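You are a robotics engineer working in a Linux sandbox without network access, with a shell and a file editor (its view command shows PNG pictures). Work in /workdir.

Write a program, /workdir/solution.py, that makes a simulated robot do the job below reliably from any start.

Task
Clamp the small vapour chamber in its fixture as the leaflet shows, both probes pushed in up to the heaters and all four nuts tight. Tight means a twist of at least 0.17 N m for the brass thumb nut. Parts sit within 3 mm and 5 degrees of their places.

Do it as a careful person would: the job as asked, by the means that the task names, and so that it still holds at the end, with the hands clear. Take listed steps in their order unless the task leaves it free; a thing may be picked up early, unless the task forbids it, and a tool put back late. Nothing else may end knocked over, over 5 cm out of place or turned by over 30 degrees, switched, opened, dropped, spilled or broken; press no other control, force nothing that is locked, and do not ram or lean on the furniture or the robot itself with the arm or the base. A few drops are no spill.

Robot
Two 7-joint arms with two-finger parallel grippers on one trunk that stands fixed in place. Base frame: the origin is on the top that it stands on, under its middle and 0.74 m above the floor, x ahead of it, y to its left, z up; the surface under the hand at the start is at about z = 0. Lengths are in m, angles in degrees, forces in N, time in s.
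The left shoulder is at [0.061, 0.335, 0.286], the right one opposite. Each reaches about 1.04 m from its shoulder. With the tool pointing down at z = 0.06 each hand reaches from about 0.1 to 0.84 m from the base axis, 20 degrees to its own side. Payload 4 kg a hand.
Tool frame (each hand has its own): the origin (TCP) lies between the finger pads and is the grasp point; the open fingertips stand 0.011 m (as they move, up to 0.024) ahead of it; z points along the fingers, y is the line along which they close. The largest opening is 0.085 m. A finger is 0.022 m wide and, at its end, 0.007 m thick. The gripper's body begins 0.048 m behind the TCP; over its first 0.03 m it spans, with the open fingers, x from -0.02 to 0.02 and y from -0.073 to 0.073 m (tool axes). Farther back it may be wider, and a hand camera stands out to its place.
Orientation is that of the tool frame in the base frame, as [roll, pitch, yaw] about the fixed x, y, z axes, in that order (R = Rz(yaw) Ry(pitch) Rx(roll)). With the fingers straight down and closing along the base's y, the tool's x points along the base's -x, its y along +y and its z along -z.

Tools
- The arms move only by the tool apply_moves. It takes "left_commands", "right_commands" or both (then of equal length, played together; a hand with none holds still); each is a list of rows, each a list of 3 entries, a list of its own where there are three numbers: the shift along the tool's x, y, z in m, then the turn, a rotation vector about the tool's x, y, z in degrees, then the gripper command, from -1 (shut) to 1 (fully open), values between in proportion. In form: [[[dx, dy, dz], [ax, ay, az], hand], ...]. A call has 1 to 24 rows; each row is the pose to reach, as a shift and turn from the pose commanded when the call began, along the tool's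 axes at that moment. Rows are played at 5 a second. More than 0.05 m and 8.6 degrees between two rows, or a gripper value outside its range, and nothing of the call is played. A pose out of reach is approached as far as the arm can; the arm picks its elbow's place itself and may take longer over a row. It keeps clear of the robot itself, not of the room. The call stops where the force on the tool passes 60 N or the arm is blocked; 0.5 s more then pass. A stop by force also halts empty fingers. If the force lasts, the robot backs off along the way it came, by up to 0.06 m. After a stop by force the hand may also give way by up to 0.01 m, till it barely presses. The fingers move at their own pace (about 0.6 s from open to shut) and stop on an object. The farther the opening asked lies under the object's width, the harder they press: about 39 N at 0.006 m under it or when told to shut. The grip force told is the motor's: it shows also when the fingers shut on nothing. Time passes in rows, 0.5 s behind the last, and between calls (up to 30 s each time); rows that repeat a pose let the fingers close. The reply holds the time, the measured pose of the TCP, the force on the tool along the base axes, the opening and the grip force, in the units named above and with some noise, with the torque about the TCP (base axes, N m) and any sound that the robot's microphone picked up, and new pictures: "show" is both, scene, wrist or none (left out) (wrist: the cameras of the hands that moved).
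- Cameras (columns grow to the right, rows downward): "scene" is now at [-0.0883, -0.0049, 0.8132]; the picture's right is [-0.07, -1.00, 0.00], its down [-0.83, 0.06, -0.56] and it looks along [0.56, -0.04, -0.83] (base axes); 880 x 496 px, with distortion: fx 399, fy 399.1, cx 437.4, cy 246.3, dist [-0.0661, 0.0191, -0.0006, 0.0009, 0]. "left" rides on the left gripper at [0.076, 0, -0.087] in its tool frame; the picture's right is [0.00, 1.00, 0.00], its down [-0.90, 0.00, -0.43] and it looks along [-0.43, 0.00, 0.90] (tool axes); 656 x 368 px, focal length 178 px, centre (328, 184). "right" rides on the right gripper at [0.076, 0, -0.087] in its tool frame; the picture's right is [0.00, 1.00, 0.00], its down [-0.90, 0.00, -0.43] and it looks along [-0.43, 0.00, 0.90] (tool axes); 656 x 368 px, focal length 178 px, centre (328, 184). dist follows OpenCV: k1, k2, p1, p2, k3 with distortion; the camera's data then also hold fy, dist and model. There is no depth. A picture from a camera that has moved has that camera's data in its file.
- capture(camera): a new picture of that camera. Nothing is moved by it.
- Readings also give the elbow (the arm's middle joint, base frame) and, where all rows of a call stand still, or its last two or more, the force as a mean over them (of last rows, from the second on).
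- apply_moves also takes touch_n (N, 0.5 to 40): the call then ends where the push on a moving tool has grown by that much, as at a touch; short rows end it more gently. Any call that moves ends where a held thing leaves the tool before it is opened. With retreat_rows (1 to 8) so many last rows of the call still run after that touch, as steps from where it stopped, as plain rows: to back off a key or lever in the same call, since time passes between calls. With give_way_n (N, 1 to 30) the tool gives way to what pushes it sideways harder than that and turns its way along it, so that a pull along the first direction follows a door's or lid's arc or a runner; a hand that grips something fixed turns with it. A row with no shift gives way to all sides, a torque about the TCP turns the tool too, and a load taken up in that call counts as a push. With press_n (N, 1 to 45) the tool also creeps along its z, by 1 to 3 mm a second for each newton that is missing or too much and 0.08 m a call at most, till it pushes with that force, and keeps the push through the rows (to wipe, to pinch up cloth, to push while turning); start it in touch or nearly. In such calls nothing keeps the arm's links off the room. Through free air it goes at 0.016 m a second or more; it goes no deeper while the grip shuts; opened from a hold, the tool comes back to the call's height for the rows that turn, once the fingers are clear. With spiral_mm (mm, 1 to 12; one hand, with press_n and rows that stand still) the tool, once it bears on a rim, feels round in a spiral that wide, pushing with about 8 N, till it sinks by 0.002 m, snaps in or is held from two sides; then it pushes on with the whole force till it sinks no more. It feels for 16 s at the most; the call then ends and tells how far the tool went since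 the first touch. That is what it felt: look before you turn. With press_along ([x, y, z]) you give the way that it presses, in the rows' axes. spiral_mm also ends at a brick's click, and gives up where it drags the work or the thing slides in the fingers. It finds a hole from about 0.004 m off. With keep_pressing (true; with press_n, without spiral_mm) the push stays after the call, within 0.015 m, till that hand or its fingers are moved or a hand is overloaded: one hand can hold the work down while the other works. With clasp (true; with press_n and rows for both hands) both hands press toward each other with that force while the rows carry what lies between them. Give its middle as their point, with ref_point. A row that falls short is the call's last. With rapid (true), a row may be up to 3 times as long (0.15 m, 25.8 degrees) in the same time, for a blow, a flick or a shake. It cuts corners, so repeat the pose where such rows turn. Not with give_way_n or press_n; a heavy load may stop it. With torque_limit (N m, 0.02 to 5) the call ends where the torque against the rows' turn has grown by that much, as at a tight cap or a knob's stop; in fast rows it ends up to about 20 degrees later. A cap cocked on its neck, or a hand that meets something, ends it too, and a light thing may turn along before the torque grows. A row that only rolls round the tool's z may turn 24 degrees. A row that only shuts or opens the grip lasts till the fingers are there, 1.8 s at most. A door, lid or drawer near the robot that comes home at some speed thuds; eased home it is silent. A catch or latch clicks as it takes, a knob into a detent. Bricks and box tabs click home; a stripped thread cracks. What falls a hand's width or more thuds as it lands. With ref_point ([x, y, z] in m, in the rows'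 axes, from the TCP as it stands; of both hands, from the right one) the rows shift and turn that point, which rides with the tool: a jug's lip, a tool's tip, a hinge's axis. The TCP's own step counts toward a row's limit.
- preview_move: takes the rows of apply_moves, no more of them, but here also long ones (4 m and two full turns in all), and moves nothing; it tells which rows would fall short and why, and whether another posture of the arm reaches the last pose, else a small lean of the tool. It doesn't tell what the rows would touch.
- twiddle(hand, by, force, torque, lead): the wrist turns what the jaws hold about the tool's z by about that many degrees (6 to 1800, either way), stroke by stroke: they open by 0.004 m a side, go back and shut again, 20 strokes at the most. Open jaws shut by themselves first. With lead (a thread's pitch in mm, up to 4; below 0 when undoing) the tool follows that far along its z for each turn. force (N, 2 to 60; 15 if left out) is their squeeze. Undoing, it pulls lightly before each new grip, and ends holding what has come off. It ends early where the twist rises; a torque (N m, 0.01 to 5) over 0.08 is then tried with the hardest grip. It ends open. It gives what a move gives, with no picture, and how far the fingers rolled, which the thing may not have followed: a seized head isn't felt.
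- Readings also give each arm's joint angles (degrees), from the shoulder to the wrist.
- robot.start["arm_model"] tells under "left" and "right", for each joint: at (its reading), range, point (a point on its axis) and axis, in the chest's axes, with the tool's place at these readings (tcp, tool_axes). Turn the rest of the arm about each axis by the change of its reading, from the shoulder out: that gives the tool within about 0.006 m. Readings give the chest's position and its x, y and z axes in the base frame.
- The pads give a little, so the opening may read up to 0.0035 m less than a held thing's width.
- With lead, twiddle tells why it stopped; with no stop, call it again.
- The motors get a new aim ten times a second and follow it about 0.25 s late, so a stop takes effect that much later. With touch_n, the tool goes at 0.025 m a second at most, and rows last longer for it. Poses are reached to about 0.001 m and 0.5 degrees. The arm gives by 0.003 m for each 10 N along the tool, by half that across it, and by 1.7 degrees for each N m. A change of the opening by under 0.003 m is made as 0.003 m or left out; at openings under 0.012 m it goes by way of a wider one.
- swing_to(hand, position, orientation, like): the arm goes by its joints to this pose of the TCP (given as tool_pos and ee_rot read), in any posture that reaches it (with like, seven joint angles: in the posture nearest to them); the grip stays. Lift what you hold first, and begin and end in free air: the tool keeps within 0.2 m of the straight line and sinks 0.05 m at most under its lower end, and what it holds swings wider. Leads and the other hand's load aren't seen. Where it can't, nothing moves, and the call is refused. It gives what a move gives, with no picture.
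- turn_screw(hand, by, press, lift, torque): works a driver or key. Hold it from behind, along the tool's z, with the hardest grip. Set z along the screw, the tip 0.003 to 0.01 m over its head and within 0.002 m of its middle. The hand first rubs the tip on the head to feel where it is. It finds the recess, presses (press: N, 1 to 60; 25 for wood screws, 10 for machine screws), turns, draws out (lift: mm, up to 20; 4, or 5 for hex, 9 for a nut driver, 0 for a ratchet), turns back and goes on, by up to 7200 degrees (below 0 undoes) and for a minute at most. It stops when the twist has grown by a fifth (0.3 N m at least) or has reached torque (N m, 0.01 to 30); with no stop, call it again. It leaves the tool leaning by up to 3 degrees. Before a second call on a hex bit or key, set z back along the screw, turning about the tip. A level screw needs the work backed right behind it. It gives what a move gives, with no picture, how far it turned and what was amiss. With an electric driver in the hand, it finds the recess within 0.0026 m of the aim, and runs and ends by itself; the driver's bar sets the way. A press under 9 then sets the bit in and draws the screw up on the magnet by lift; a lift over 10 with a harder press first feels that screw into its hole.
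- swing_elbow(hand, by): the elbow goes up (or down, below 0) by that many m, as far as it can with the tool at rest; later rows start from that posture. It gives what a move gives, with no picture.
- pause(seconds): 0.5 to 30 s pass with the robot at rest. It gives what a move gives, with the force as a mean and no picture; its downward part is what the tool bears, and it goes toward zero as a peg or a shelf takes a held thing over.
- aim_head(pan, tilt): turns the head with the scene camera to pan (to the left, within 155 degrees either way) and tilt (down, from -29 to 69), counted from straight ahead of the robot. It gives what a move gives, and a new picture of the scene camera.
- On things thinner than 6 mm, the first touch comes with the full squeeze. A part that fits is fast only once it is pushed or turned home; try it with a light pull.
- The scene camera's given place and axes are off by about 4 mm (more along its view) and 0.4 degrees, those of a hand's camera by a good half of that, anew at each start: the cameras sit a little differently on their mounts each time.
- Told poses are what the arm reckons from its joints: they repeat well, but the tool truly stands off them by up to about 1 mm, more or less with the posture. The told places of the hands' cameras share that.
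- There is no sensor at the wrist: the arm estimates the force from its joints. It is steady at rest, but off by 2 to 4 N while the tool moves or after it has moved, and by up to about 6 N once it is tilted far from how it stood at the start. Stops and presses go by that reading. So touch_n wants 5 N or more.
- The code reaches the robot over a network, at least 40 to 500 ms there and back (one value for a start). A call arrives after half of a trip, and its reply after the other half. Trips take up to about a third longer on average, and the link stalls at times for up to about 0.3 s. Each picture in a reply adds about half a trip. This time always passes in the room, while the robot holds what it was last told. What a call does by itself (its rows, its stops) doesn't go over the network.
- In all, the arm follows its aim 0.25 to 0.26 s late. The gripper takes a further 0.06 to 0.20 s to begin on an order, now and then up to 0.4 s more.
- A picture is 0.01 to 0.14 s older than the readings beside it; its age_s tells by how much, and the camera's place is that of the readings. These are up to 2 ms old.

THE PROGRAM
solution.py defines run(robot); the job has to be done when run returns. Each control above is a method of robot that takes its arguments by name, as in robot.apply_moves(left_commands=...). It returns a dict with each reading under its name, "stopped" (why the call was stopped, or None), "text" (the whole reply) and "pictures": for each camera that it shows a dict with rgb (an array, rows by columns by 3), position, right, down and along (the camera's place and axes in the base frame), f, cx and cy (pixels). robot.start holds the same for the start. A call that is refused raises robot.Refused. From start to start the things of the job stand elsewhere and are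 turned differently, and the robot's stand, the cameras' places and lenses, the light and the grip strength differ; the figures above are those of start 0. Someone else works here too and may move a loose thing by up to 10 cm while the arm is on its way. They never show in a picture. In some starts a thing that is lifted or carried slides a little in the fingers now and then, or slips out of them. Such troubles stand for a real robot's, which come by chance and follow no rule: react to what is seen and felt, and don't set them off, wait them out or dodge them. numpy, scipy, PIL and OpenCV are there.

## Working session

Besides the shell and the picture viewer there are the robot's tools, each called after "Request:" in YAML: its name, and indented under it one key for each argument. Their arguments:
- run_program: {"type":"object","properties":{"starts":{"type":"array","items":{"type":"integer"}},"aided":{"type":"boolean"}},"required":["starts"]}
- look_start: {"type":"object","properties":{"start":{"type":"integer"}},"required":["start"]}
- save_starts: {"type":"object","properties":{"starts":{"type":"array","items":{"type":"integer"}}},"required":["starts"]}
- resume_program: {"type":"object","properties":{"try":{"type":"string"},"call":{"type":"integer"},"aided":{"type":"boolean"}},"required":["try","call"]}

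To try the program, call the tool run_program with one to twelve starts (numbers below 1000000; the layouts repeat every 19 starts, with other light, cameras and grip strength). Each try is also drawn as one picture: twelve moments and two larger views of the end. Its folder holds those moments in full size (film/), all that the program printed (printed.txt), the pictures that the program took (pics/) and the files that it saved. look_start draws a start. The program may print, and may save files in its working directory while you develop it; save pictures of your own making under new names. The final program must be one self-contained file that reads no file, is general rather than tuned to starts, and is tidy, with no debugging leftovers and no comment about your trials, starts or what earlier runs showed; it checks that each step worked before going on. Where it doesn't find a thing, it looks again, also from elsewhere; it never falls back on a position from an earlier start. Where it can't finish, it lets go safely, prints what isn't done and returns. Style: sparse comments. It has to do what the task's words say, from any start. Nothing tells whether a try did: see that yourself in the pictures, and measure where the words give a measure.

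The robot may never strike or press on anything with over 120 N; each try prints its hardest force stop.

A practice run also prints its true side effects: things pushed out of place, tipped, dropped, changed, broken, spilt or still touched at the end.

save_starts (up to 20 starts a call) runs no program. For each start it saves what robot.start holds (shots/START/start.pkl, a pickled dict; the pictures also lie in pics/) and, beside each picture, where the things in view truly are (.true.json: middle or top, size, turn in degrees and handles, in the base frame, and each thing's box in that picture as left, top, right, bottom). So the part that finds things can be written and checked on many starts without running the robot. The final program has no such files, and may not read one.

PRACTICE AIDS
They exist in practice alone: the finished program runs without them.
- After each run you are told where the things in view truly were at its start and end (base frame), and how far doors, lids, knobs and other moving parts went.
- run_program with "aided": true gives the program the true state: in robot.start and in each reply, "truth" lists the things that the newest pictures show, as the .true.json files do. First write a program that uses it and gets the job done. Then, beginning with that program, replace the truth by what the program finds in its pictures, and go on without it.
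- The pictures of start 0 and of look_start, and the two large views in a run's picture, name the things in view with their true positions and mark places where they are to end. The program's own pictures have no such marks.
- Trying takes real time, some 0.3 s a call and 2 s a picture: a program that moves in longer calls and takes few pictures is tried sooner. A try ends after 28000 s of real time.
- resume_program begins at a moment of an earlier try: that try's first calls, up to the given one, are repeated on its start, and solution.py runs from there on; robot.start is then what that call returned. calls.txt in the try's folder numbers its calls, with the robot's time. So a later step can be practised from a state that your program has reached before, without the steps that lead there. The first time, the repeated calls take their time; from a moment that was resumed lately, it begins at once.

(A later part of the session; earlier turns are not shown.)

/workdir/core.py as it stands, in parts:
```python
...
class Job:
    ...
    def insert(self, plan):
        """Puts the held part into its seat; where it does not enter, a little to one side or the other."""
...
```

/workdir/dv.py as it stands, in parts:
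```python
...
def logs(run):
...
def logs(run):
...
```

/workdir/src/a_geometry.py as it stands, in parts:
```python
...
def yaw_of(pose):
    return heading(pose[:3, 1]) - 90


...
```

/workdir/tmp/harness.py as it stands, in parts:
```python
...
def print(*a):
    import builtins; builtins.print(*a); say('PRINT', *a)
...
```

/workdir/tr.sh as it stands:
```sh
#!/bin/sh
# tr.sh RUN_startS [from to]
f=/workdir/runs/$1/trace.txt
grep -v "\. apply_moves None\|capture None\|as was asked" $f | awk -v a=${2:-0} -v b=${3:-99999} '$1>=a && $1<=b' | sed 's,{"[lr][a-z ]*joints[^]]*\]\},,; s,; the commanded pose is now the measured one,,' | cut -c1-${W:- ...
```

Request:
run_program:
  starts: [205,208,209,300,301,302,303,304,305,306,307,308]
  aided: true

```text
start 205: the program ran to its end; ended at 1680 s after 603 calls; force stops 0; side effects: none; picture: runs/033_start205/film.png
truly, at the start (base frame, m): heater cradle middle [0.055, 0.181, 0.009], turned 7.0 degrees; copper heater middle [0.136, 0.119, 0.012], turned 111.0 degrees; thermocouple probe middle [0.132, 0.07, 0.008], turned 103.0 degrees; copper heater middle [0.225, 0.175, 0.012], turned 67.0 degrees; thermocouple probe middle [0.578, -0.278, 0.008], turned -101.0 degrees; small vapour chamber middle [0.407, 0.187, 0.01], turned -89.0 degrees; flanged heat sink middle [0.594, 0.322, 0.016], turned 157.0 degrees; spacer sleeve middle [0.398, -0.359, 0.013], turned 84.0 degrees; spacer sleeve middle [0.193, -0.219, 0.013], turned -114.0 degrees; spacer sleeve middle [0.407, -0.107, 0.013], turned -52.0 degrees; spacer sleeve middle [0.231, -0.333, 0.013], turned -69.0 degrees; brass thumb nut middle [0.115, -0.15, 0.009], turned 36.0 degrees; brass thumb nut middle [0.435, -0.287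, 0.009], turned 60.0 degrees; brass thumb nut middle [0.309, -0.113, 0.009], turned 2.0 degrees; brass thumb nut middle [0.305, -0.237, 0.009], turned -134.0 degrees; test stack leaflet middle [0.564, 0.015, 0.133], turned -90.0 degrees
truly, at the end (base frame, m): heater cradle middle [0.37, 0.01, 0.021], turned -90.0 degrees; thermocouple probe middle [0.321, 0.03, 0.02], turned -90.0 degrees; thermocouple probe middle [0.321, -0.01, 0.02], turned -90.0 degrees; flanged heat sink middle [0.371, 0.01, 0.061], turned 90.0 degrees; spacer sleeve middle [0.398, 0.072, 0.066], turned 145.0 degrees; spacer sleeve middle [0.398, -0.052, 0.066], turned -84.0 degrees; spacer sleeve middle [0.343, 0.072, 0.066], turned -52.0 degrees; spacer sleeve middle [0.342, -0.052, 0.066], turned -69.0 degrees; brass thumb nut middle [0.342, -0.052, 0.088], turned 50.0 degrees; brass thumb nut middle [0.398, 0.072, 0.088], turned 90.0 degrees; brass thumb nut middle [0.342, 0.072, 0.088], turned 14.0 degrees; brass thumb nut middle [0.398, -0.052, 0.088], turned -133.0 degrees
The stack is built and clamped.

start 208: the program ran to its end; ended at 2103 s after 600 calls; force stops 0; side effects: none; picture: runs/033_start208/film.png
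truly, at the start (base frame, m): heater cradle middle [0.214, 0.047, 0.009], turned -6.0 degrees; copper heater middle [0.469, 0.188, 0.012], turned 62.0 degrees; thermocouple probe middle [0.536, -0.33, 0.008], turned -109.0 degrees; copper heater middle [0.464, 0.046, 0.012], turned 79.0 degrees; thermocouple probe middle [0.456, -0.155, 0.008], turned 131.0 degrees; small vapour chamber middle [0.394, 0.14, 0.015], turned -103.0 degrees; flanged heat sink middle [0.392, 0.297, 0.016], turned 177.0 degrees; spacer sleeve middle [0.477, -0.07, 0.013], turned -140.0 degrees; spacer sleeve middle [0.365, -0.357, 0.013], turned 92.0 degrees; spacer sleeve middle [0.274, -0.234, 0.013], turned 38.0 degrees; spacer sleeve middle [0.247, -0.32, 0.013], turned -50.0 degrees; brass thumb nut middle [0.359, -0.503, 0.009], turned -156.0 degrees; brass thumb nut middle [0.211, -0.254, 0.009], turned -42.0 degrees; brass thumb nut middle [0.32, -0.556, 0.009], turned 119.0 degrees; brass thumb nut middle [0.171, -0.398, 0.009], turned 6.0 degrees; test stack leaflet middle [0.609, -0.052, 0.133], turned -89.0 degrees
truly, at the end (base frame, m): heater cradle middle [0.371, -0.09, 0.021], turned -90.0 degrees; thermocouple probe middle [0.321, -0.11, 0.02], turned -90.0 degrees; thermocouple probe middle [0.321, -0.07, 0.02], turned -89.0 degrees; flanged heat sink middle [0.37, -0.09, 0.061], turned 90.0 degrees; spacer sleeve middle [0.341, -0.028, 0.066], turned -141.0 degrees; spacer sleeve middle [0.343, -0.152, 0.066], turned 121.0 degrees; spacer sleeve middle [0.398, -0.152, 0.066], turned 54.0 degrees; spacer sleeve middle [0.398, -0.028, 0.066], turned -21.0 degrees; brass thumb nut middle [0.398, -0.028, 0.088], turned -116.0 degrees; brass thumb nut middle [0.342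, -0.028, 0.088], turned -27.0 degrees; brass thumb nut middle [0.342, -0.152, 0.088], turned -179.0 degrees; brass thumb nut middle [0.398, -0.152, 0.088], turned -24.0 degrees
The stack is built and clamped.

start 209: the program ran to its end; ended at 2016 s after 737 calls; force stops 0; side effects: none; picture: runs/033_start209/film.png
truly, at the start (base frame, m): heater cradle middle [0.624, 0.157, 0.009], turned -161.0 degrees; copper heater middle [0.693, -0.185, 0.012], turned 174.0 degrees; thermocouple probe middle [0.349, 0.038, 0.008], turned 49.0 degrees; copper heater middle [0.925, -0.048, 0.012], turned 72.0 degrees; thermocouple probe middle [0.192, -0.032, 0.008], turned -65.0 degrees; small vapour chamber middle [0.683, 0.009, 0.002], turned -152.0 degrees; flanged heat sink middle [0.788, -0.274, 0.016], turned -72.0 degrees; spacer sleeve middle [0.214, 0.123, 0.013], turned -36.0 degrees; spacer sleeve middle [0.211, 0.048, 0.013], turned -14.0 degrees; spacer sleeve middle [0.521, 0.115, 0.013], turned -80.0 degrees; spacer sleeve middle [0.395, 0.148, 0.013], turned -21.0 degrees; brass thumb nut middle [0.162, -0.209, 0.009], turned 17.0 degrees; brass thumb nut middle [0.146, -0.107, 0.009], turned 130.0 degrees; brass thumb nut middle [0.231, -0.131, 0.009], turned -53.0 degrees; brass thumb nut middle [0.291, -0.108, 0.009], turned -14.0 degrees; test stack leaflet middle [0.42, -0.272, 0.133], turned 180.0 degrees
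truly, at the end (base frame, m): thermocouple probe middle [0.53, -0.021, 0.02], turned 180.0 degrees; thermocouple probe middle [0.49, -0.021, 0.02], turned -179.0 degrees; flanged heat sink middle [0.51, -0.069, 0.061], turned 0.0 degrees; spacer sleeve middle [0.448, -0.042, 0.066], turned -66.0 degrees; spacer sleeve middle [0.572, -0.098, 0.066], turned -61.0 degrees; spacer sleeve middle [0.572, -0.042, 0.066], turned -96.0 degrees; spacer sleeve middle [0.448, -0.097, 0.066], turned -51.0 degrees; brass thumb nut middle [0.572, -0.098, 0.088], turned 3.0 degrees; brass thumb nut middle [0.448, -0.042, 0.088], turned 152.0 degrees; brass thumb nut middle [0.448, -0.098, 0.088], turned -79.0 degrees; brass thumb nut middle [0.572, -0.042, 0.088], turned -59.0 degrees; wiring chart middle [0.511, -0.564, 0.133], turned -1.0 degrees; test stack leaflet middle [0.42, -0.272, 0.133], turned 180.0 degrees
Trying again: the part has slipped out of the fingers.
Trying again: the part has slipped out of the fingers.
Trying again: the part has slipped out of the fingers.
Trying again: the fingers closed to 0 mm on the probe.
Trying again: the part has slipped out of the fingers.
The stack is built and clamped.

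start 300: the program ran to its end; ended at 1889 s after 613 calls; force stops 0; side effects: none; picture: runs/033_start300/film.png
truly, at the start (base frame, m): heater cradle middle [0.055, 0.181, 0.009], turned 7.0 degrees; copper heater middle [0.136, 0.119, 0.012], turned 111.0 degrees; thermocouple probe middle [0.132, 0.07, 0.008], turned 103.0 degrees; copper heater middle [0.225, 0.175, 0.012], turned 67.0 degrees; thermocouple probe middle [0.578, -0.278, 0.008], turned -101.0 degrees; small vapour chamber middle [0.407, 0.187, 0.01], turned -89.0 degrees; flanged heat sink middle [0.594, 0.322, 0.016], turned 157.0 degrees; spacer sleeve middle [0.398, -0.359, 0.013], turned 84.0 degrees; spacer sleeve middle [0.193, -0.219, 0.013], turned -114.0 degrees; spacer sleeve middle [0.407, -0.107, 0.013], turned -52.0 degrees; spacer sleeve middle [0.231, -0.333, 0.013], turned -69.0 degrees; brass thumb nut middle [0.115, -0.15, 0.009], turned 36.0 degrees; brass thumb nut middle [0.435, -0.287, 0.009], turned 60.0 degrees; brass thumb nut middle [0.309, -0.113, 0.009], turned 2.0 degrees; brass thumb nut middle [0.305, -0.237, 0.009], turned -134.0 degrees; test stack leaflet middle [0.564, 0.015, 0.133], turned -90.0 degrees
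truly, at the end (base frame, m): heater cradle middle [0.37, 0.01, 0.021], turned -90.0 degrees; thermocouple probe middle [0.321, 0.03, 0.02], turned -90.0 degrees; thermocouple probe middle [0.321, -0.01, 0.02], turned -90.0 degrees; flanged heat sink middle [0.371, 0.01, 0.061], turned 90.0 degrees; spacer sleeve middle [0.398, 0.072, 0.066], turned 144.0 degrees; spacer sleeve middle [0.399, -0.052, 0.066], turned -83.0 degrees; spacer sleeve middle [0.341, 0.072, 0.066], turned -52.0 degrees; spacer sleeve middle [0.342, -0.052, 0.066], turned -68.0 degrees; brass thumb nut middle [0.342, -0.052, 0.088], turned 65.0 degrees; brass thumb nut middle [0.398, 0.072, 0.088], turned 92.0 degrees; brass thumb nut middle [0.342, 0.072, 0.088], turned 16.0 degrees; brass thumb nut middle [0.398, -0.052, 0.088], turned -133.0 degrees
The probe 2 is not found in its seat.
The stack is built and clamped.

start 301: the program ran to its end; ended at 1600 s after 621 calls; force stops 0; side effects: none; picture: runs/033_start301/film.png
truly, at the start (base frame, m): heater cradle middle [0.187, 0.034, 0.009], turned 102.0 degrees; copper heater middle [0.259, 0.315, 0.012], turned -100.0 degrees; thermocouple probe middle [0.351, -0.198, 0.008], turned 175.0 degrees; copper heater middle [0.326, 0.235, 0.012], turned 79.0 degrees; thermocouple probe middle [0.193, -0.207, 0.008], turned 160.0 degrees; small vapour chamber middle [0.447, 0.193, 0.002], turned -112.0 degrees; flanged heat sink middle [0.527, 0.387, 0.016], turned 84.0 degrees; spacer sleeve middle [0.468, -0.171, 0.013], turned -18.0 degrees; spacer sleeve middle [0.483, 0.111, 0.013], turned -55.0 degrees; spacer sleeve middle [0.381, -0.344, 0.013], turned -87.0 degrees; spacer sleeve middle [0.313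, -0.427, 0.013], turned -168.0 degrees; brass thumb nut middle [0.404, -0.129, 0.009], turned 151.0 degrees; brass thumb nut middle [0.472, -0.025, 0.009], turned -94.0 degrees; brass thumb nut middle [0.286, -0.34, 0.009], turned 151.0 degrees; brass thumb nut middle [0.378, -0.292, 0.009], turned 148.0 degrees; test stack leaflet middle [0.614, 0.01, 0.133], turned -90.0 degrees
truly, at the end (base frame, m): heater cradle middle [0.37, 0.01, 0.021], turned 90.0 degrees; thermocouple probe middle [0.321, 0.03, 0.02], turned -90.0 degrees; thermocouple probe middle [0.321, -0.01, 0.02], turned -90.0 degrees; flanged heat sink middle [0.37, 0.009, 0.061], turned 90.0 degrees; spacer sleeve middle [0.398, -0.052, 0.066], turned -33.0 degrees; spacer sleeve middle [0.341, 0.072, 0.066], turned -69.0 degrees; spacer sleeve middle [0.398, 0.072, 0.066], turned -88.0 degrees; spacer sleeve middle [0.342, -0.052, 0.066], turned -109.0 degrees; brass thumb nut middle [0.398, -0.052, 0.088], turned 153.0 degrees; brass thumb nut middle [0.342, 0.072, 0.088], turned -94.0 degrees; brass thumb nut middle [0.342, -0.052, 0.088], turned -169.0 degrees; brass thumb nut middle [0.398, 0.072, 0.088], turned 171.0 degrees
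Trying again: the nut 4 does not go in.
The stack is built and clamped.

start 302: the program ran to its end; ended at 1723 s after 551 calls; force stops 0; side effects: none; picture: runs/033_start302/film.png
truly, at the start (base frame, m): heater cradle middle [0.133, -0.054, 0.009], turned 81.0 degrees; copper heater middle [0.254, 0.059, 0.012], turned 42.0 degrees; thermocouple probe middle [0.304, -0.225, 0.008], turned -91.0 degrees; copper heater middle [0.248, 0.004, 0.012], turned -25.0 degrees; thermocouple probe middle [0.365, -0.52, 0.008], turned -66.0 degrees; small vapour chamber middle [0.439, 0.074, 0.002], turned -116.0 degrees; flanged heat sink middle [0.541, 0.293, 0.016], turned -135.0 degrees; spacer sleeve middle [0.437, -0.32, 0.013], turned -27.0 degrees; spacer sleeve middle [0.459, -0.41, 0.013], turned -167.0 degrees; spacer sleeve middle [0.355, -0.355, 0.013], turned -8.0 degrees; spacer sleeve middle [0.255, -0.36, 0.013], turned 180.0 degrees; brass thumb nut middle [0.452, -0.081, 0.009], turned -161.0 degrees; brass thumb nut middle [0.234, -0.137, 0.009], turned -139.0 degrees; brass thumb nut middle [0.226, -0.29, 0.009], turned -19.0 degrees; brass thumb nut middle [0.403, -0.242, 0.009], turned -48.0 degrees; test stack leaflet middle [0.605, -0.065, 0.133], turned -89.0 degrees
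truly, at the end (base frame, m): heater cradle middle [0.37, -0.09, 0.021], turned 90.0 degrees; thermocouple probe middle [0.321, -0.07, 0.02], turned -90.0 degrees; thermocouple probe middle [0.321, -0.11, 0.02], turned -90.0 degrees; flanged heat sink middle [0.37, -0.09, 0.061], turned 90.0 degrees; spacer sleeve middle [0.342, -0.028, 0.066], turned 22.0 degrees; spacer sleeve middle [0.342, -0.152, 0.066], turned -121.0 degrees; spacer sleeve middle [0.398, -0.152, 0.066], turned 22.0 degrees; spacer sleeve middle [0.398, -0.028, 0.066], turned -91.0 degrees; brass thumb nut middle [0.342, -0.028, 0.088], turned -180.0 degrees; brass thumb nut middle [0.398, -0.028, 0.088], turned -157.0 degrees; brass thumb nut middle [0.342, -0.152, 0.088], turned 26.0 degrees; brass thumb nut middle [0.398, -0.152, 0.088], turned -61.0 degrees
The stack is built and clamped.

start 303: the program ran to its end; ended at 1851 s after 714 calls; force stops 0; side effects: none; picture: runs/033_start303/film.png
truly, at the start (base frame, m): heater cradle middle [0.214, 0.047, 0.009], turned -6.0 degrees; copper heater middle [0.469, 0.188, 0.012], turned 62.0 degrees; thermocouple probe middle [0.536, -0.33, 0.008], turned -109.0 degrees; copper heater middle [0.464, 0.046, 0.012], turned 79.0 degrees; thermocouple probe middle [0.456, -0.155, 0.008], turned 131.0 degrees; small vapour chamber middle [0.394, 0.139, 0.015], turned -103.0 degrees; flanged heat sink middle [0.392, 0.296, 0.016], turned 177.0 degrees; spacer sleeve middle [0.477, -0.07, 0.013], turned -140.0 degrees; spacer sleeve middle [0.365, -0.357, 0.013], turned 92.0 degrees; spacer sleeve middle [0.274, -0.234, 0.013], turned 37.0 degrees; spacer sleeve middle [0.246, -0.32, 0.013], turned -50.0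 degrees; brass thumb nut middle [0.359, -0.503, 0.009], turned -156.0 degrees; brass thumb nut middle [0.211, -0.254, 0.009], turned -42.0 degrees; brass thumb nut middle [0.319, -0.556, 0.009], turned 119.0 degrees; brass thumb nut middle [0.171, -0.398, 0.009], turned 6.0 degrees; test stack leaflet middle [0.609, -0.052, 0.133], turned -89.0 degrees
truly, at the end (base frame, m): heater cradle middle [0.37, -0.09, 0.021], turned -90.0 degrees; thermocouple probe middle [0.321, -0.111, 0.02], turned 180.0 degrees; thermocouple probe middle [0.321, -0.07, 0.02], turned -90.0 degrees; flanged heat sink middle [0.371, -0.09, 0.061], turned 90.0 degrees; spacer sleeve middle [0.342, -0.028, 0.066], turned -128.0 degrees; spacer sleeve middle [0.342, -0.151, 0.066], turned 121.0 degrees; spacer sleeve middle [0.398, -0.152, 0.066], turned 68.0 degrees; spacer sleeve middle [0.398, -0.027, 0.066], turned -50.0 degrees; brass thumb nut middle [0.398, -0.028, 0.088], turned -119.0 degrees; brass thumb nut middle [0.342, -0.028, 0.088], turned -30.0 degrees; brass thumb nut middle [0.342, -0.152, 0.088], turned 179.0 degrees; brass thumb nut middle [0.398, -0.152, 0.088], turned -27.0 degrees
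Trying again: the part has slipped out of the fingers.
Trying again: the part has slipped out of the fingers.
The probe 1 is not found in its seat.
The stack is built and clamped.

start 304: the program ran to its end; ended at 1760 s after 636 calls; force stops 0; side effects: none; picture: runs/033_start304/film.png
truly, at the start (base frame, m): heater cradle middle [0.624, 0.157, 0.009], turned -161.0 degrees; copper heater middle [0.693, -0.185, 0.012], turned 174.0 degrees; thermocouple probe middle [0.349, 0.038, 0.008], turned 49.0 degrees; copper heater middle [0.925, -0.048, 0.012], turned 72.0 degrees; thermocouple probe middle [0.192, -0.032, 0.008], turned -65.0 degrees; small vapour chamber middle [0.683, 0.009, 0.002], turned -152.0 degrees; flanged heat sink middle [0.788, -0.274, 0.016], turned -72.0 degrees; spacer sleeve middle [0.214, 0.123, 0.013], turned -36.0 degrees; spacer sleeve middle [0.211, 0.048, 0.013], turned -14.0 degrees; spacer sleeve middle [0.521, 0.115, 0.013], turned -80.0 degrees; spacer sleeve middle [0.395, 0.148, 0.013], turned -21.0 degrees; brass thumb nut middle [0.162, -0.209, 0.009], turned 17.0 degrees; brass thumb nut middle [0.146, -0.107, 0.009], turned 130.0 degrees; brass thumb nut middle [0.231, -0.131, 0.009], turned -53.0 degrees; brass thumb nut middle [0.291, -0.108, 0.009], turned -14.0 degrees; test stack leaflet middle [0.42, -0.272, 0.133], turned 180.0 degrees
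truly, at the end (base frame, m): thermocouple probe middle [0.529, -0.021, 0.02], turned 180.0 degrees; thermocouple probe middle [0.49, -0.02, 0.02], turned 180.0 degrees; flanged heat sink middle [0.51, -0.069, 0.061], turned 0.0 degrees; spacer sleeve middle [0.448, -0.042, 0.066], turned -66.0 degrees; spacer sleeve middle [0.448, -0.098, 0.066], turned -162.0 degrees; spacer sleeve middle [0.572, -0.041, 0.066], turned -138.0 degrees; spacer sleeve middle [0.571, -0.098, 0.066], turned -66.0 degrees; brass thumb nut middle [0.448, -0.042, 0.088], turned -13.0 degrees; brass thumb nut middle [0.572, -0.098, 0.088], turned 155.0 degrees; brass thumb nut middle [0.448, -0.098, 0.088], turned -89.0 degrees; brass thumb nut middle [0.572, -0.042, 0.088], turned 159.0 degrees; wiring chart middle [0.511, -0.565, 0.133], turned -1.0 degrees; test stack leaflet middle [0.418, -0.273, 0.133], turned 179.0 degrees
Trying again: the fingers met something above the heater.
Trying again: the fingers met something above the heater.
The stack is built and clamped.

start 305: the program ran to its end; ended at 1613 s after 627 calls; force stops 0; side effects: none; picture: runs/033_start305/film.png
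truly, at the start (base frame, m): heater cradle middle [0.729, 0.073, 0.009], turned 151.0 degrees; copper heater middle [0.552, 0.145, 0.012], turned 167.0 degrees; thermocouple probe middle [0.103, -0.103, 0.008], turned 53.0 degrees; copper heater middle [0.594, 0.097, 0.012], turned 172.0 degrees; thermocouple probe middle [0.338, 0.168, 0.008], turned -141.0 degrees; small vapour chamber middle [0.744, -0.017, 0.002], turned 170.0 degrees; flanged heat sink middle [0.866, -0.177, 0.016], turned -165.0 degrees; spacer sleeve middle [0.425, 0.151, 0.013], turned -55.0 degrees; spacer sleeve middle [0.18, -0.262, 0.013], turned 103.0 degrees; spacer sleeve middle [0.465, 0.079, 0.013], turned -25.0 degrees; spacer sleeve middle [0.388, -0.139, 0.013], turned 25.0 degrees; brass thumb nut middle [0.175, -0.191, 0.009], turned -107.0 degrees; brass thumb nut middle [0.524, -0.175, 0.009], turned -121.0 degrees; brass thumb nut middle [0.219, -0.073, 0.009], turned 109.0 degrees; brass thumb nut middle [0.342, -0.159, 0.009], turned -80.0 degrees; test stack leaflet middle [0.522, -0.317, 0.133], turned -180.0 degrees
truly, at the end (base frame, m): thermocouple probe middle [0.491, -0.021, 0.02], turned -180.0 degrees; thermocouple probe middle [0.53, -0.021, 0.02], turned -180.0 degrees; flanged heat sink middle [0.511, -0.07, 0.061], turned -180.0 degrees; spacer sleeve middle [0.572, -0.098, 0.066], turned -84.0 degrees; spacer sleeve middle [0.448, -0.041, 0.066], turned 112.0 degrees; spacer sleeve middle [0.572, -0.042, 0.066], turned -25.0 degrees; spacer sleeve middle [0.448, -0.098, 0.066], turned 24.0 degrees; brass thumb nut middle [0.448, -0.042, 0.088], turned -91.0 degrees; brass thumb nut middle [0.572, -0.042, 0.088], turned -142.0 degrees; brass thumb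 nut middle [0.572, -0.098, 0.088], turned 60.0 degrees; brass thumb nut middle [0.448, -0.098, 0.088], turned -97.0 degrees; wiring chart middle [0.51, -0.561, 0.133], turned 0.0 degrees; test stack leaflet middle [0.517, -0.302, 0.133], turned -179.0 degrees
Trying again: the part has slipped out of the fingers.
The stack is built and clamped.

start 306: the program ran to its end; ended at 2118 s after 680 calls; force stops 0; side effects: none; picture: runs/033_start306/film.png
truly, at the start (base frame, m): heater cradle middle [0.242, 0.247, 0.009], turned 53.0 degrees; copper heater middle [0.26, 0.403, 0.012], turned 146.0 degrees; thermocouple probe middle [0.33, -0.477, 0.008], turned -168.0 degrees; copper heater middle [0.391, 0.32, 0.012], turned 98.0 degrees; thermocouple probe middle [0.422, -0.263, 0.008], turned -156.0 degrees; small vapour chamber middle [0.432, 0.208, 0.002], turned -83.0 degrees; flanged heat sink middle [0.567, 0.413, 0.016], turned -71.0 degrees; spacer sleeve middle [0.258, -0.276, 0.013], turned 167.0 degrees; spacer sleeve middle [0.179, -0.325, 0.013], turned 114.0 degrees; spacer sleeve middle [0.226, -0.186, 0.013], turned -122.0 degrees; spacer sleeve middle [0.254, -0.328, 0.013], turned -73.0 degrees; brass thumb nut middle [0.45, -0.042, 0.009], turned -136.0 degrees; brass thumb nut middle [0.466, -0.172, 0.009], turned -126.0 degrees; brass thumb nut middle [0.229, -0.06, 0.009], turned -28.0 degrees; brass thumb nut middle [0.312, -0.26, 0.009], turned 155.0 degrees; test stack leaflet middle [0.601, 0.04, 0.133], turned -89.0 degrees
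truly, at the end (base frame, m): heater cradle middle [0.37, 0.01, 0.021], turned 90.0 degrees; thermocouple probe middle [0.321, -0.01, 0.02], turned -90.0 degrees; thermocouple probe middle [0.321, 0.03, 0.02], turned -90.0 degrees; flanged heat sink middle [0.37, 0.009, 0.061], turned -90.0 degrees; spacer sleeve middle [0.398, -0.052, 0.066], turned -178.0 degrees; spacer sleeve middle [0.343, -0.052, 0.066], turned 143.0 degrees; spacer sleeve middle [0.342, 0.072, 0.066], turned -92.0 degrees; spacer sleeve middle [0.398, 0.072, 0.066], turned 2.0 degrees; brass thumb nut middle [0.342, 0.072, 0.088], turned -154.0 degrees; brass thumb nut middle [0.398, -0.052, 0.088], turned 31.0 degrees; brass thumb nut middle [0.398, 0.072, 0.088], turned 173.0 degrees; brass thumb nut middle [0.342, -0.052, 0.088], turned 179.0 degrees
Trying again: the part has slipped out of the fingers.
Trying again: the part has slipped out of the fingers.
The stack is built and clamped.

start 307: the program ran to its end; ended at 1629 s after 605 calls; force stops 0; side effects: none; picture: runs/033_start307/film.png
truly, at the start (base frame, m): heater cradle middle [0.186, 0.18, 0.009], turned -50.0 degrees; copper heater middle [0.122, -0.022, 0.012], turned 2.0 degrees; thermocouple probe middle [0.453, -0.544, 0.008], turned 60.0 degrees; copper heater middle [0.379, -0.027, 0.012], turned -151.0 degrees; thermocouple probe middle [0.152, -0.186, 0.008], turned 145.0 degrees; small vapour chamber middle [0.245, 0.062, 0.002], turned -106.0 degrees; flanged heat sink middle [0.489, 0.205, 0.016], turned -109.0 degrees; spacer sleeve middle [0.413, 0.025, 0.013], turned -52.0 degrees; spacer sleeve middle [0.418, -0.092, 0.013], turned -89.0 degrees; spacer sleeve middle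 [0.411, -0.345, 0.013], turned 152.0 degrees; spacer sleeve middle [0.304, -0.382, 0.013], turned 22.0 degrees; brass thumb nut middle [0.186, -0.266, 0.009], turned 117.0 degrees; brass thumb nut middle [0.275, -0.291, 0.009], turned 169.0 degrees; brass thumb nut middle [0.226, -0.426, 0.009], turned -40.0 degrees; brass thumb nut middle [0.262, -0.352, 0.009], turned -74.0 degrees; test stack leaflet middle [0.564, -0.131, 0.133], turned -89.0 degrees
truly, at the end (base frame, m): heater cradle middle [0.32, -0.14, 0.021], turned -90.0 degrees; thermocouple probe middle [0.271, -0.161, 0.02], turned -90.0 degrees; thermocouple probe middle [0.271, -0.12, 0.02], turned -90.0 degrees; flanged heat sink middle [0.32, -0.141, 0.061], turned -90.0 degrees; spacer sleeve middle [0.348, -0.078, 0.066], turned -52.0 degrees; spacer sleeve middle [0.291, -0.078, 0.066], turned -16.0 degrees; spacer sleeve middle [0.348, -0.201, 0.066], turned -178.0 degrees; spacer sleeve middle [0.293, -0.202, 0.066], turned 112.0 degrees; brass thumb nut middle [0.348, -0.078, 0.088], turned 112.0 degrees; brass thumb nut middle [0.292, -0.078, 0.088], turned 165.0 degrees; brass thumb nut middle [0.292, -0.202, 0.088], turned -16.0 degrees; brass thumb nut middle [0.348, -0.202, 0.088], turned -86.0 degrees
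The stack is built and clamped.

start 308: the program ran to its end; ended at 1976 s after 681 calls; force stops 0; side effects: none; picture: runs/033_start308/film.png
truly, at the start (base frame, m): heater cradle middle [0.238, 0.166, 0.009], turned 37.0 degrees; copper heater middle [0.477, 0.159, 0.012], turned 47.0 degrees; thermocouple probe middle [0.219, -0.154, 0.008], turned 140.0 degrees; copper heater middle [0.341, 0.469, 0.012], turned 96.0 degrees; thermocouple probe middle [0.203, -0.297, 0.008], turned 23.0 degrees; small vapour chamber middle [0.382, 0.215, 0.014], turned -97.0 degrees; flanged heat sink middle [0.556, 0.328, 0.016], turned 11.0 degrees; spacer sleeve middle [0.45, -0.194, 0.013], turned 89.0 degrees; spacer sleeve middle [0.45, -0.234, 0.013], turned 2.0 degrees; spacer sleeve middle [0.223, -0.027, 0.013], turned -63.0 degrees; spacer sleeve middle [0.416, -0.45, 0.013], turned -101.0 degrees; brass thumb nut middle [0.478, -0.075, 0.009], turned 35.0 degrees; brass thumb nut middle [0.368, -0.338, 0.009], turned 159.0 degrees; brass thumb nut middle [0.391, -0.187, 0.009], turned -57.0 degrees; brass thumb nut middle [0.33, -0.243, 0.009], turned 58.0 degrees; test stack leaflet middle [0.612, -0.004, 0.133], turned -91.0 degrees
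truly, at the end (base frame, m): heater cradle middle [0.37, 0.01, 0.021], turned 90.0 degrees; thermocouple probe middle [0.321, 0.03, 0.02], turned -90.0 degrees; thermocouple probe middle [0.321, -0.01, 0.02], turned -90.0 degrees; flanged heat sink middle [0.37, 0.009, 0.061], turned -90.0 degrees; spacer sleeve middle [0.398, -0.051, 0.066], turned 105.0 degrees; spacer sleeve middle [0.397, 0.072, 0.066], turned 31.0 degrees; spacer sleeve middle [0.342, 0.073, 0.066], turned -33.0 degrees; spacer sleeve middle [0.342, -0.052, 0.066], turned -41.0 degrees; brass thumb nut middle [0.342, 0.072, 0.088], turned 38.0 degrees; brass thumb nut middle [0.342, -0.052, 0.088], turned -173.0 degrees; brass thumb nut middle [0.398, -0.052, 0.088], turned -52.0 degrees; brass thumb nut middle [0.398, 0.072, 0.088], turned 74.0 degrees
Trying again: the fingers closed to 0 mm on the probe.
Trying again: the fingers closed to 68 mm on the chamber.
Trying again: the fingers closed to 36 mm on the chamber.
The stack is built and clamped.
```

```bash
cd /workdir; W=170 ./tr.sh 033_start205 30 130 | grep -v "swing_to\|aim_head" | head -30; echo; W=190 ./tr.sh 033_start304 30 330 | grep -v "swing_to\|aim_head" | grep -A14 -B3 -m1 "met something"; python - <<'E'
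import sys; sys.path.insert(0,'/workdir')
from dv import *
for run in ('033_start304','033_start305'):
    last=None
    for e in logs(run):
        for t in e['truth'] or []:
            if 'leaflet' in t['name']:
                c=np.array(t['centre'])*1e3
                if last is None or norm(c-last)>1.2: print(run,e['n'],e['tag'],c,t['yaw'],'model',e['leaflet'][:3,3],round(yaw_of(e['leaflet'])))
                last=c
E
```

```text
  34   56.5 gauge R [370.3  10.3   0.4]y-0t0 leaflet [468.9  18.3   0. ]y0t0 mount [ 0.9 -1.2  0.1] cradle:0.9 heater:0.8,0.8 probe:0.9,0.9,0.3 chamber:0.6 sink:0.7 sleev
  34   56.5 plan <R c11.0 cradle[ 56.5 179.7   9. ] y7 t0 s0.89 p1.2 w50 t15,15 via[197.3 -19.7   9.4]y0t0> 
  43   71.7 take w49.9 held [0.1 0.  0.3 0.  0.  0. ] j[ 53.  64. -55.  88.  42.  54.  72.] 
  47   79.1 feel [ 1.5 -0.3 -5.9 -0.1 -0.2 -0.1] F[0.4, -1.8, 0.0] 
  50   83.0 set_down . 
  50   83.0 plan <R c4.0 cradle[197.3 -19.7   9.4] y0 t0 s0.60 p1.0 w50 t0,0 cradle> 
  55   85.0 agrees True cradle[197.3 -19.7   9.4] y0 t0 s0.57 p1.0 
  59   92.7 take w49.9 held [0.1 0.  0.3 0.  0.  0. ] j[ 35.  44. -44. 125.  58.  35.  57.] 
  65  103.6 insert cradle [-0.7 -0.3  0.6 -0.2  0.1  0.2] 
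  69  107.9 plan <R c6.4 heater[224.6 174.7  11.5] y67 t0 s0.89 p1.0 w20 t0,0 heater 1> 
  80  119.9 take w20.0 held [-0.4  0.   0.7  0.   0.   0. ] j[ 59.  49. -22.  88.  23.  47. -24.] 
  88  130.9 insert heater 1 [ 0.1  0.2 -0.3 -0.   0.  -0.2] 
  92  135.6 plan <R c7.0 heater[136.  119.2  11.5] y21 t0 s0.84 p0.8 w20 t0,0 heater 2> 
 101  145.2 take w20.0 held [ 0.2  0.  -0.4  0.   0.   0. ] j[ 60.  46. -32. 103.  34.  42.  -0.] 
 106  153.5 insert heater 2 [-0.2  0.4  0.   0.2 -0.3  0. ] 
 110  157.8 plan <R c6.5 probe[156.4  76.2   8. ] y-167 t0 s0.93 p1.2 w16 t0,0 probe 1> 
 113  161.7 plan <R c10.4 probe[100.7  94.4   8. ] y-167 t0 s0.85 p1.1 w16 t12,12 probe 1> 
 126  176.8 study probe [100.7  94.4   8. ] F[-311.   85.    8.]t0 s0.91 TRUTH [-311.   85.    8.]t0 
 126  176.8 plan <R c10.9 probe[ 83.8 101.1   8.4] y-168 t0 s0.95 p1.0S w16 t12,12 probe 1> 

  92  162.5 plan <L c18.3 heater[925.5 -45.3  11.5] y73 t0 s0.80 p1.3 w20 t45,45 via[690.2 104.1  12.1]y-180t0> 
  95  167.5 plan <R c16.9 heater[ 896.2 -125.9   11.5] y73 t0 s0.82 p1.0 w20 t30,30 via[ 690.9 -165.9   12.1]y-225t0> 
 106  189.1 feel [ 4.1 -1.2 -4.4  0.1  0.3 -0. ] F[0.8, -0.6, -0.3] 
 106  189.1 TROUBLE in take the fingers met something above the heater
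 106  189.1 PRINT Trying again: the fingers met something above the heater.
 118  203.2 study heater [ 898.5 -127.3   18. ] F[ 60. 386.  12.]t0 s0.61 TRUTH [ 60. 384.  11.]t0 
 118  203.2 plan <R c18.3 heater[ 895.9 -128.7   12.1] y-196 t0 s0.77 p1.0S w20 t30,30 via[630.  103.9  12.1]y0t0> 
 125  217.9 agrees True heater[ 896.6 -128.    12.1] y-195 t0 s0.45 p1.0S 
 127  224.2 feel [-3.9  1.6 -4.5 -0.1 -0.4  0.1] F[1.1, -1.3, -0.7] 
 127  224.2 TROUBLE in take the fingers met something above the heater
 127  224.2 PRINT Trying again: the fingers met something above the heater.
 134  241.5 straighten R -> True 
 144  254.5 study heater [ 898.3 -126.8   18. ] F[ 59. 386.  12.]t0 s0.60 TRUTH [ 60. 384.  11.]t0 
 144  254.5 plan <L c22.0 heater[ 896.4 -128.    12.1] y-108 t0 s0.83 p1.0S w20 t45,45 via[630.  103.9  12.1]y-180t0> 
 158  282.8 take w20.0 held [-0.1  0.   0.3  0.   0.   0. ] j[ 34.  83.   8.  24.  12.  31. -28.] 
 163  293.0 feel [ 5.4  0.8 -3.8  0.   0.2 -0.2] F[-2.4, -1.3, 0.2] 
 175  306.2 study heater [630.  103.9  12.1] F[-172.  122.   12.]t0 s0.73 TRUTH [-0. 19. 29.]t0 [-171.  121.   11.]t0 
 180  317.7 press heater 2 False ('l', np.float64(-5.6), [0.6, 1.7, 1.5]) locate
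033_start304 16 look_at/gauge/survey/work [ 420. -272.  133.] 180.0 model [ 433.15 -176.18    0.  ] -90
033_start304 138 look_at/views_of/locate/release [ 418. -273.  133.] 179.0 model [ 422.61 -175.9     0.  ] -90
033_start305 16 look_at/gauge/survey/work [ 522. -317.  133.] -180.0 model [ 526.55 -214.11    0.  ] -90
033_start305 288 check_hold/insert/do/build [ 523. -298.  133.] 180.0 model [ 526.41 -222.03    0.  ] -90
033_start305 388 approach/do/build/work [ 513. -294.  133.] -179.0 model [ 526.41 -222.03    0.  ] -90
033_start305 442 check_hold/insert/do/build [ 517. -301.  133.] -179.0 model [ 526.41 -222.03    0.  ] -90
```

```bash
cd /workdir && W=170 ./tr.sh 033_start305 150 450 | grep -v "aim_head" | cut -c1-150; python - <<'E'
import sys; sys.path.insert(0,'/workdir')
from dv import *
for run in ('033_start305',):
    print([(e['n'],[round(x*1e3) for x in t['centre'][:2]]) for e in logs(run) for t in e['truth'] or [] if 'leaflet' in t['name'] and e['n']<450])
E
```

```text
 151  222.5 plan <L c5.4 heater[550.8 145.4  11.5] y77 t0 s0.90 p1.2 w20 t0,0 via[539.7  72.8  12.2]y90t0> 
 160  234.8 take w20.0 held [ 0.4  0.  -0.1  0.   0.   0. ] j[  7.  50. -23.  89.  24.  46.  62.] 
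 164  241.8 feel [ 0.3 -0.5 -6.2 -0.  -0.2 -0.1] F[-0.1, 1.5, -0.8] 
 167  245.7 set_down . 
 167  245.7 plan <L c5.3 heater[539.7  72.8  12.2] y90 t0 s0.60 p1.0 w20 t0,0 heater 2> 
 177  259.8 take w20.0 held [0.1 0.  0.2 0.  0.  0. ] j[ 42.  50.  24.  86. -25.  50. -99.] 
 185  271.4 insert heater 2 [-0.3  0.7  0.1 -0.  -0.1 -0.1] 
 189  276.1 plan <L c4.9 probe[323.5 185.7   8. ] y-52 t0 s0.89 p0.8 w16 t0,0 probe 1> 
 198  286.2 take w15.9 held [ 0.2 -0.   0.1  0.   0.   0. ] j[ 23.  32.  -6. 134.  14.  14.   8.] 
 204  295.9 insert probe 1 [-0.   0.3 -0.2 -0.   0.1  0.1] 
 208  300.1 plan <L c9.9 probe[ 121.1 -120.2    8. ] y-216 t0 s0.94 p1.5 w16 t12,12 probe 2> 
 217  310.9 take w15.9 held [-0.3  0.   0.2  0.  -0.   0. ] j[ 69.  47. -12.  94.   1.  48. -42.] 
 227  325.8 insert probe 2 [-0.9  0.8  0.8 -0.1 -0.1 -0.1] 
 231  330.1 plan <R c11.5 chamber[750.9 -18.    2.2] y-189 t0 s0.83 p0.9 w50 t12,12 chamber> 
 244  348.0 take w50.0 held [ 0.5  0.  -0.6  0.   0.   0. ] j[ 23.  73. -16.  35.  25.  65. -46.] 
 251  359.0 insert chamber [-0.5 -0.2 -0.1 -0.2  0.4 -0.2] 
 255  363.1 plan <R c11.9 sink[ 869.4 -172.6    4. ] y15 t0 s0.65 p1.7 w50 t30,30 via[689.5  43.    4. ]y-90t0> 
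 265  374.0 take w50.0 held [ 0.7  0.   0.2  0.  -0.   0. ] j[ -1.  69. -28.  52.  36.  35. -13.] 
 269  382.2 feel [ 4.3  0.9 -5.8  0.   0.   0.1] F[0.0, 0.7, -2.1] 
 272  386.3 set_down . 
 272  386.3 plan <L c5.7 sink[689.5  43.    4. ] y-90 t0 s0.60 p1.0 w50 t0,0 heat sink> 
 285  405.5 take w50.0 held [ 0.1  0.  -0.7  0.   0.   0. ] j[  31.   69.   25.   39.  -24.   75. -105.] 
 293  418.7 insert heat sink [-0.1  0.3  0.4  0.2 -0.  -0.1] 
 297  422.8 plan <L c3.8 sleeve[466.4  77.8  13. ] y0 t0 s0.86 p0.9 w16 t0,0 sleeve 1> 
 306  431.7 take w14.9 held [ 0.3  0.  -0.2  0.   0.   0. ] j[ 35.  42.   5. 100.  -6.  38. -27.] 
 311  441.2 insert sleeve 1 [-0.7  0.3  0.4  0.2 -0.  -0.1] 
 315  445.7 plan <R c4.3 sleeve[ 387.  -140.3   13. ] y0 t0 s0.92 p1.3 w16 t0,0 sleeve 2> 
 327  463.4 take w14.9 held [-0.4  0.   0.4  0.   0.   0. ] j[ 12.  38. -26. 118.  33.  30. -62.] 
 332  472.2 insert sleeve 2 [ 0.4 -0.4  0.2 -0.  -0.   0.1] 
 336  476.1 plan <R c4.7 sleeve[424.9 151.2  13. ] y0 t0 s0.96 p0.7 w16 t0,0 sleeve 3> 
 345  485.8 take w15.9 held [-0.1  0.  -0.1  0.   0.   0. ] j[ 37.  60. -35.  69.  35.  61. -44.] 
 351  497.2 insert sleeve 3 [ 0.1  0.2  0.3  0.1 -0.1  0.2] 
 355  501.5 plan <L c8.2 sleeve[ 178.8 -263.9   13. ] y0 t0 s0.96 p1.6 w16 t0,0 sleeve 4> 
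 369  522.9 take w15.9 held [ 0.1  0.  -0.2  0.   0.   0. ] j[ 74.  56.  -9.  69.   9.  56. -54.] 
 378  537.4 insert sleeve 4 [-0.2 -0.7  0.2 -0.2  0.  -0.3] 
 382  541.6 plan <R c4.5 nut[ 525.  -176.4    8.5] y0 t0 s0.92 p1.4 w25 t0,0 nut 1> 
 394  559.0 take w24.8 held [0.4 0.  0.2 0.  0.  0. ] j[ -5.  52. -40.  96.  43.  48.  36.] 
 399  567.3 insert nut 1 [0.1 0.1 6.  0.1 0.1 0.1] 
 400  629.5   . twiddle None {'hardest press of base, trunk or arm so far': '49 N', 'fingers rolled': 900.0, 'strokes': 6} [0.5714, -0.042, 0.1131] [-
 401  689.3   . twiddle None {'hardest press of base, trunk or arm so far': '49 N', 'fingers rolled': 790.0, 'strokes': 5} [0.5718, -0.0416, 0.1114] [
 402  742.8   . twiddle the twist at the wrist rose to the torque asked for {'hardest press of base, trunk or arm so far': '49 N', 'fingers rolled': 4
 402  742.8 screw . 
 406  746.5 plan <R c3.3 nut[ 341.8 -158.4    8.5] y0 t0 s0.92 p0.9 w25 t0,0 nut 2> 
 416  759.8 take w24.3 held [-0.2  0.   0.5  0.   0.   0. ] j[ 20.  35. -15. 128.  26.  20.  33.] 
 422  767.2 insert nut 2 [-0.1  0.1  6.3  0.2 -0.  -0. ] 
 423  829.8   . twiddle None {'hardest press of base, trunk or arm so far': '49 N', 'fingers rolled': 900.0, 'strokes': 6} [0.4477, -0.098, 0.1124] [-
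 424  890.5   . twiddle None {'hardest press of base, trunk or arm so far': '49 N', 'fingers rolled': 810.0, 'strokes': 6} [0.448, -0.0978, 0.1112] [0
 425  942.1   . twiddle the twist at the wrist rose to the torque asked for {'hardest press of base, trunk or arm so far': '49 N', 'fingers rolled': 4
 425  942.1 screw . 
 429  946.0 plan <R c3.5 nut[219.7 -72.9   8.5] y0 t0 s0.89 p0.8 w25 t0,0 nut 3> 
 438  956.8 take w24.3 held [-0.3  0.  -0.2  0.   0.   0. ] j[ 56.  32.  -3. 133.   6.  15. -34.] 
 444  966.8 insert nut 3 [ 0.3 -0.2  6.3  0.1 -0.2 -0.1] 
 445 1027.9   . twiddle None {'hardest press of base, trunk or arm so far': '49 N', 'fingers rolled': 890.0, 'strokes': 6} [0.5714, -0.0981, 0.1141] [
 446 1098.9   . twiddle None {'hardest press of base, trunk or arm so far': '49 N', 'fingers rolled': 900.0, 'strokes': 6} [0.5716, -0.0979, 0.113] [-
 447 1147.6   . twiddle the twist at the wrist rose to the torque asked for {'hardest press of base, trunk or arm so far': '49 N', 'fingers rolled': 3
 447 1147.6 screw . 
[(16, [522, -317]), (19, [522, -317]), (22, [522, -317]), (28, [522, -317]), (31, [522, -317]), (34, [522, -317]), (50, [522, -317]), (57, [522, -317]), (74, [522, -317]), (80, [522, -317]), (83, [522, -317]), (89, [522, -317]), (130, [522, -317]), (142, [522, -317]), (151, [522, -317]), (180, [522, -317]), (189, [522, -317]), (238, [522, -317]), (244, [522, -317]), (248, [522, -317]), (255, [522, -317]), (258, [522, -317]), (265, [522, -317]), (288, [523, -298]), (297, [523, -298]), (309, [523, -298]), (315, [523, -298]), (321, [523, -298]), (327, [523, -298]), (330, [523, -298]), (336, [523, -298]), (349, [523, -298]), (355, [523, -298]), (373, [523, -298]), (382, [523, -298]), (388, [513, -294]), (394, [513, -294]), (397, [513, -294]), (406, [513, -294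]), (410, [513, -294]), (416, [513, -294]), (419, [513, -294]), (429, [513, -294]), (432, [513, -294]), (438, [513, -294]), (442, [517, -301])]
```

View /workdir/runs/033_start305/film.png

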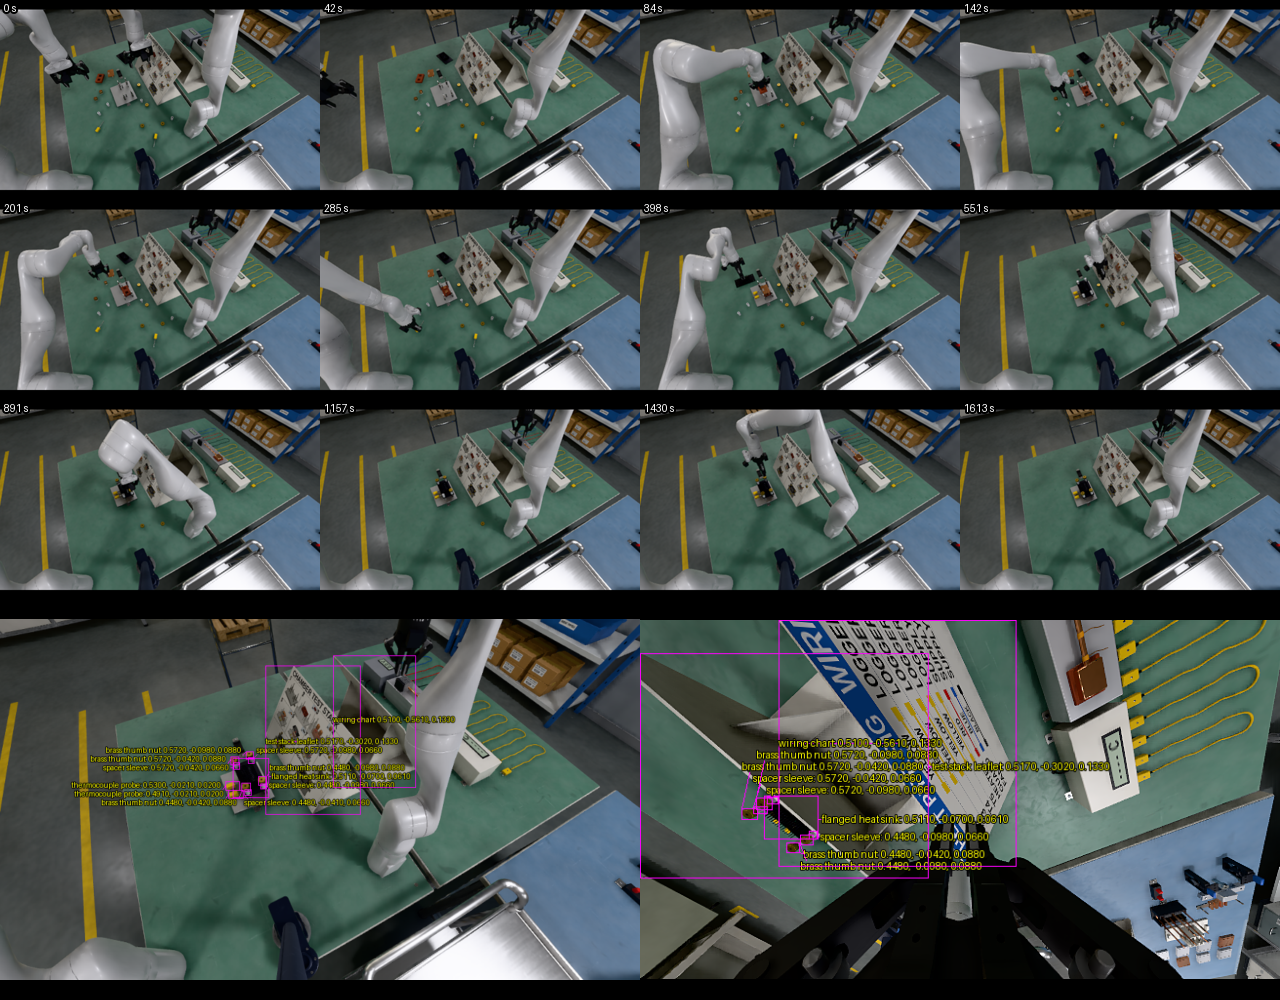

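```bash
cd /workdir && for f in runs/0[123]*/trace.txt; do r=$(grep "hardest press" $f | sed "s/^ *\([0-9]*\) .*so far': '\([0-9]*\) N'.*/\1:\2/" | awk -F: '$2!=l{printf "%s ",$0; l=$2}'); [ -n "$r" ] && echo $f $r; done; grep -n "hardest press" runs/033_start305/trace.txt | head -3 | cut -c1-260
```

```text
runs/017_start6/trace.txt 55:39
runs/033_start304/trace.txt 106:41
runs/033_start305/trace.txt 267:49
49: 267  379.5   . apply_moves None {'the right upper arm leant on something, up to 50 N': '', 'hardest press of base, trunk or arm so far': '49 N'} [0.6892, 0.0365, 0.0438] [0.2, 0.4, -1.9] [-0.3, 0.01, -0.06] 0.05
50: 268  381.1   . apply_moves stopped in row 5 (right hand): the force on the tool changed by as much as was asked; the commanded pose now lies on the row's line, as far along as the tool go {'hardest press of base, trunk or arm so far': '49 N'} [0.6903, 0.03
51: 269  382.2   . apply_moves stopped in row 3 (right hand): the force on the tool changed by as much as was asked; the commanded pose now lies on the row's line, as far along as the tool go {'hardest press of base, trunk or arm so far': '49 N'} [0.6904, 0.03
```

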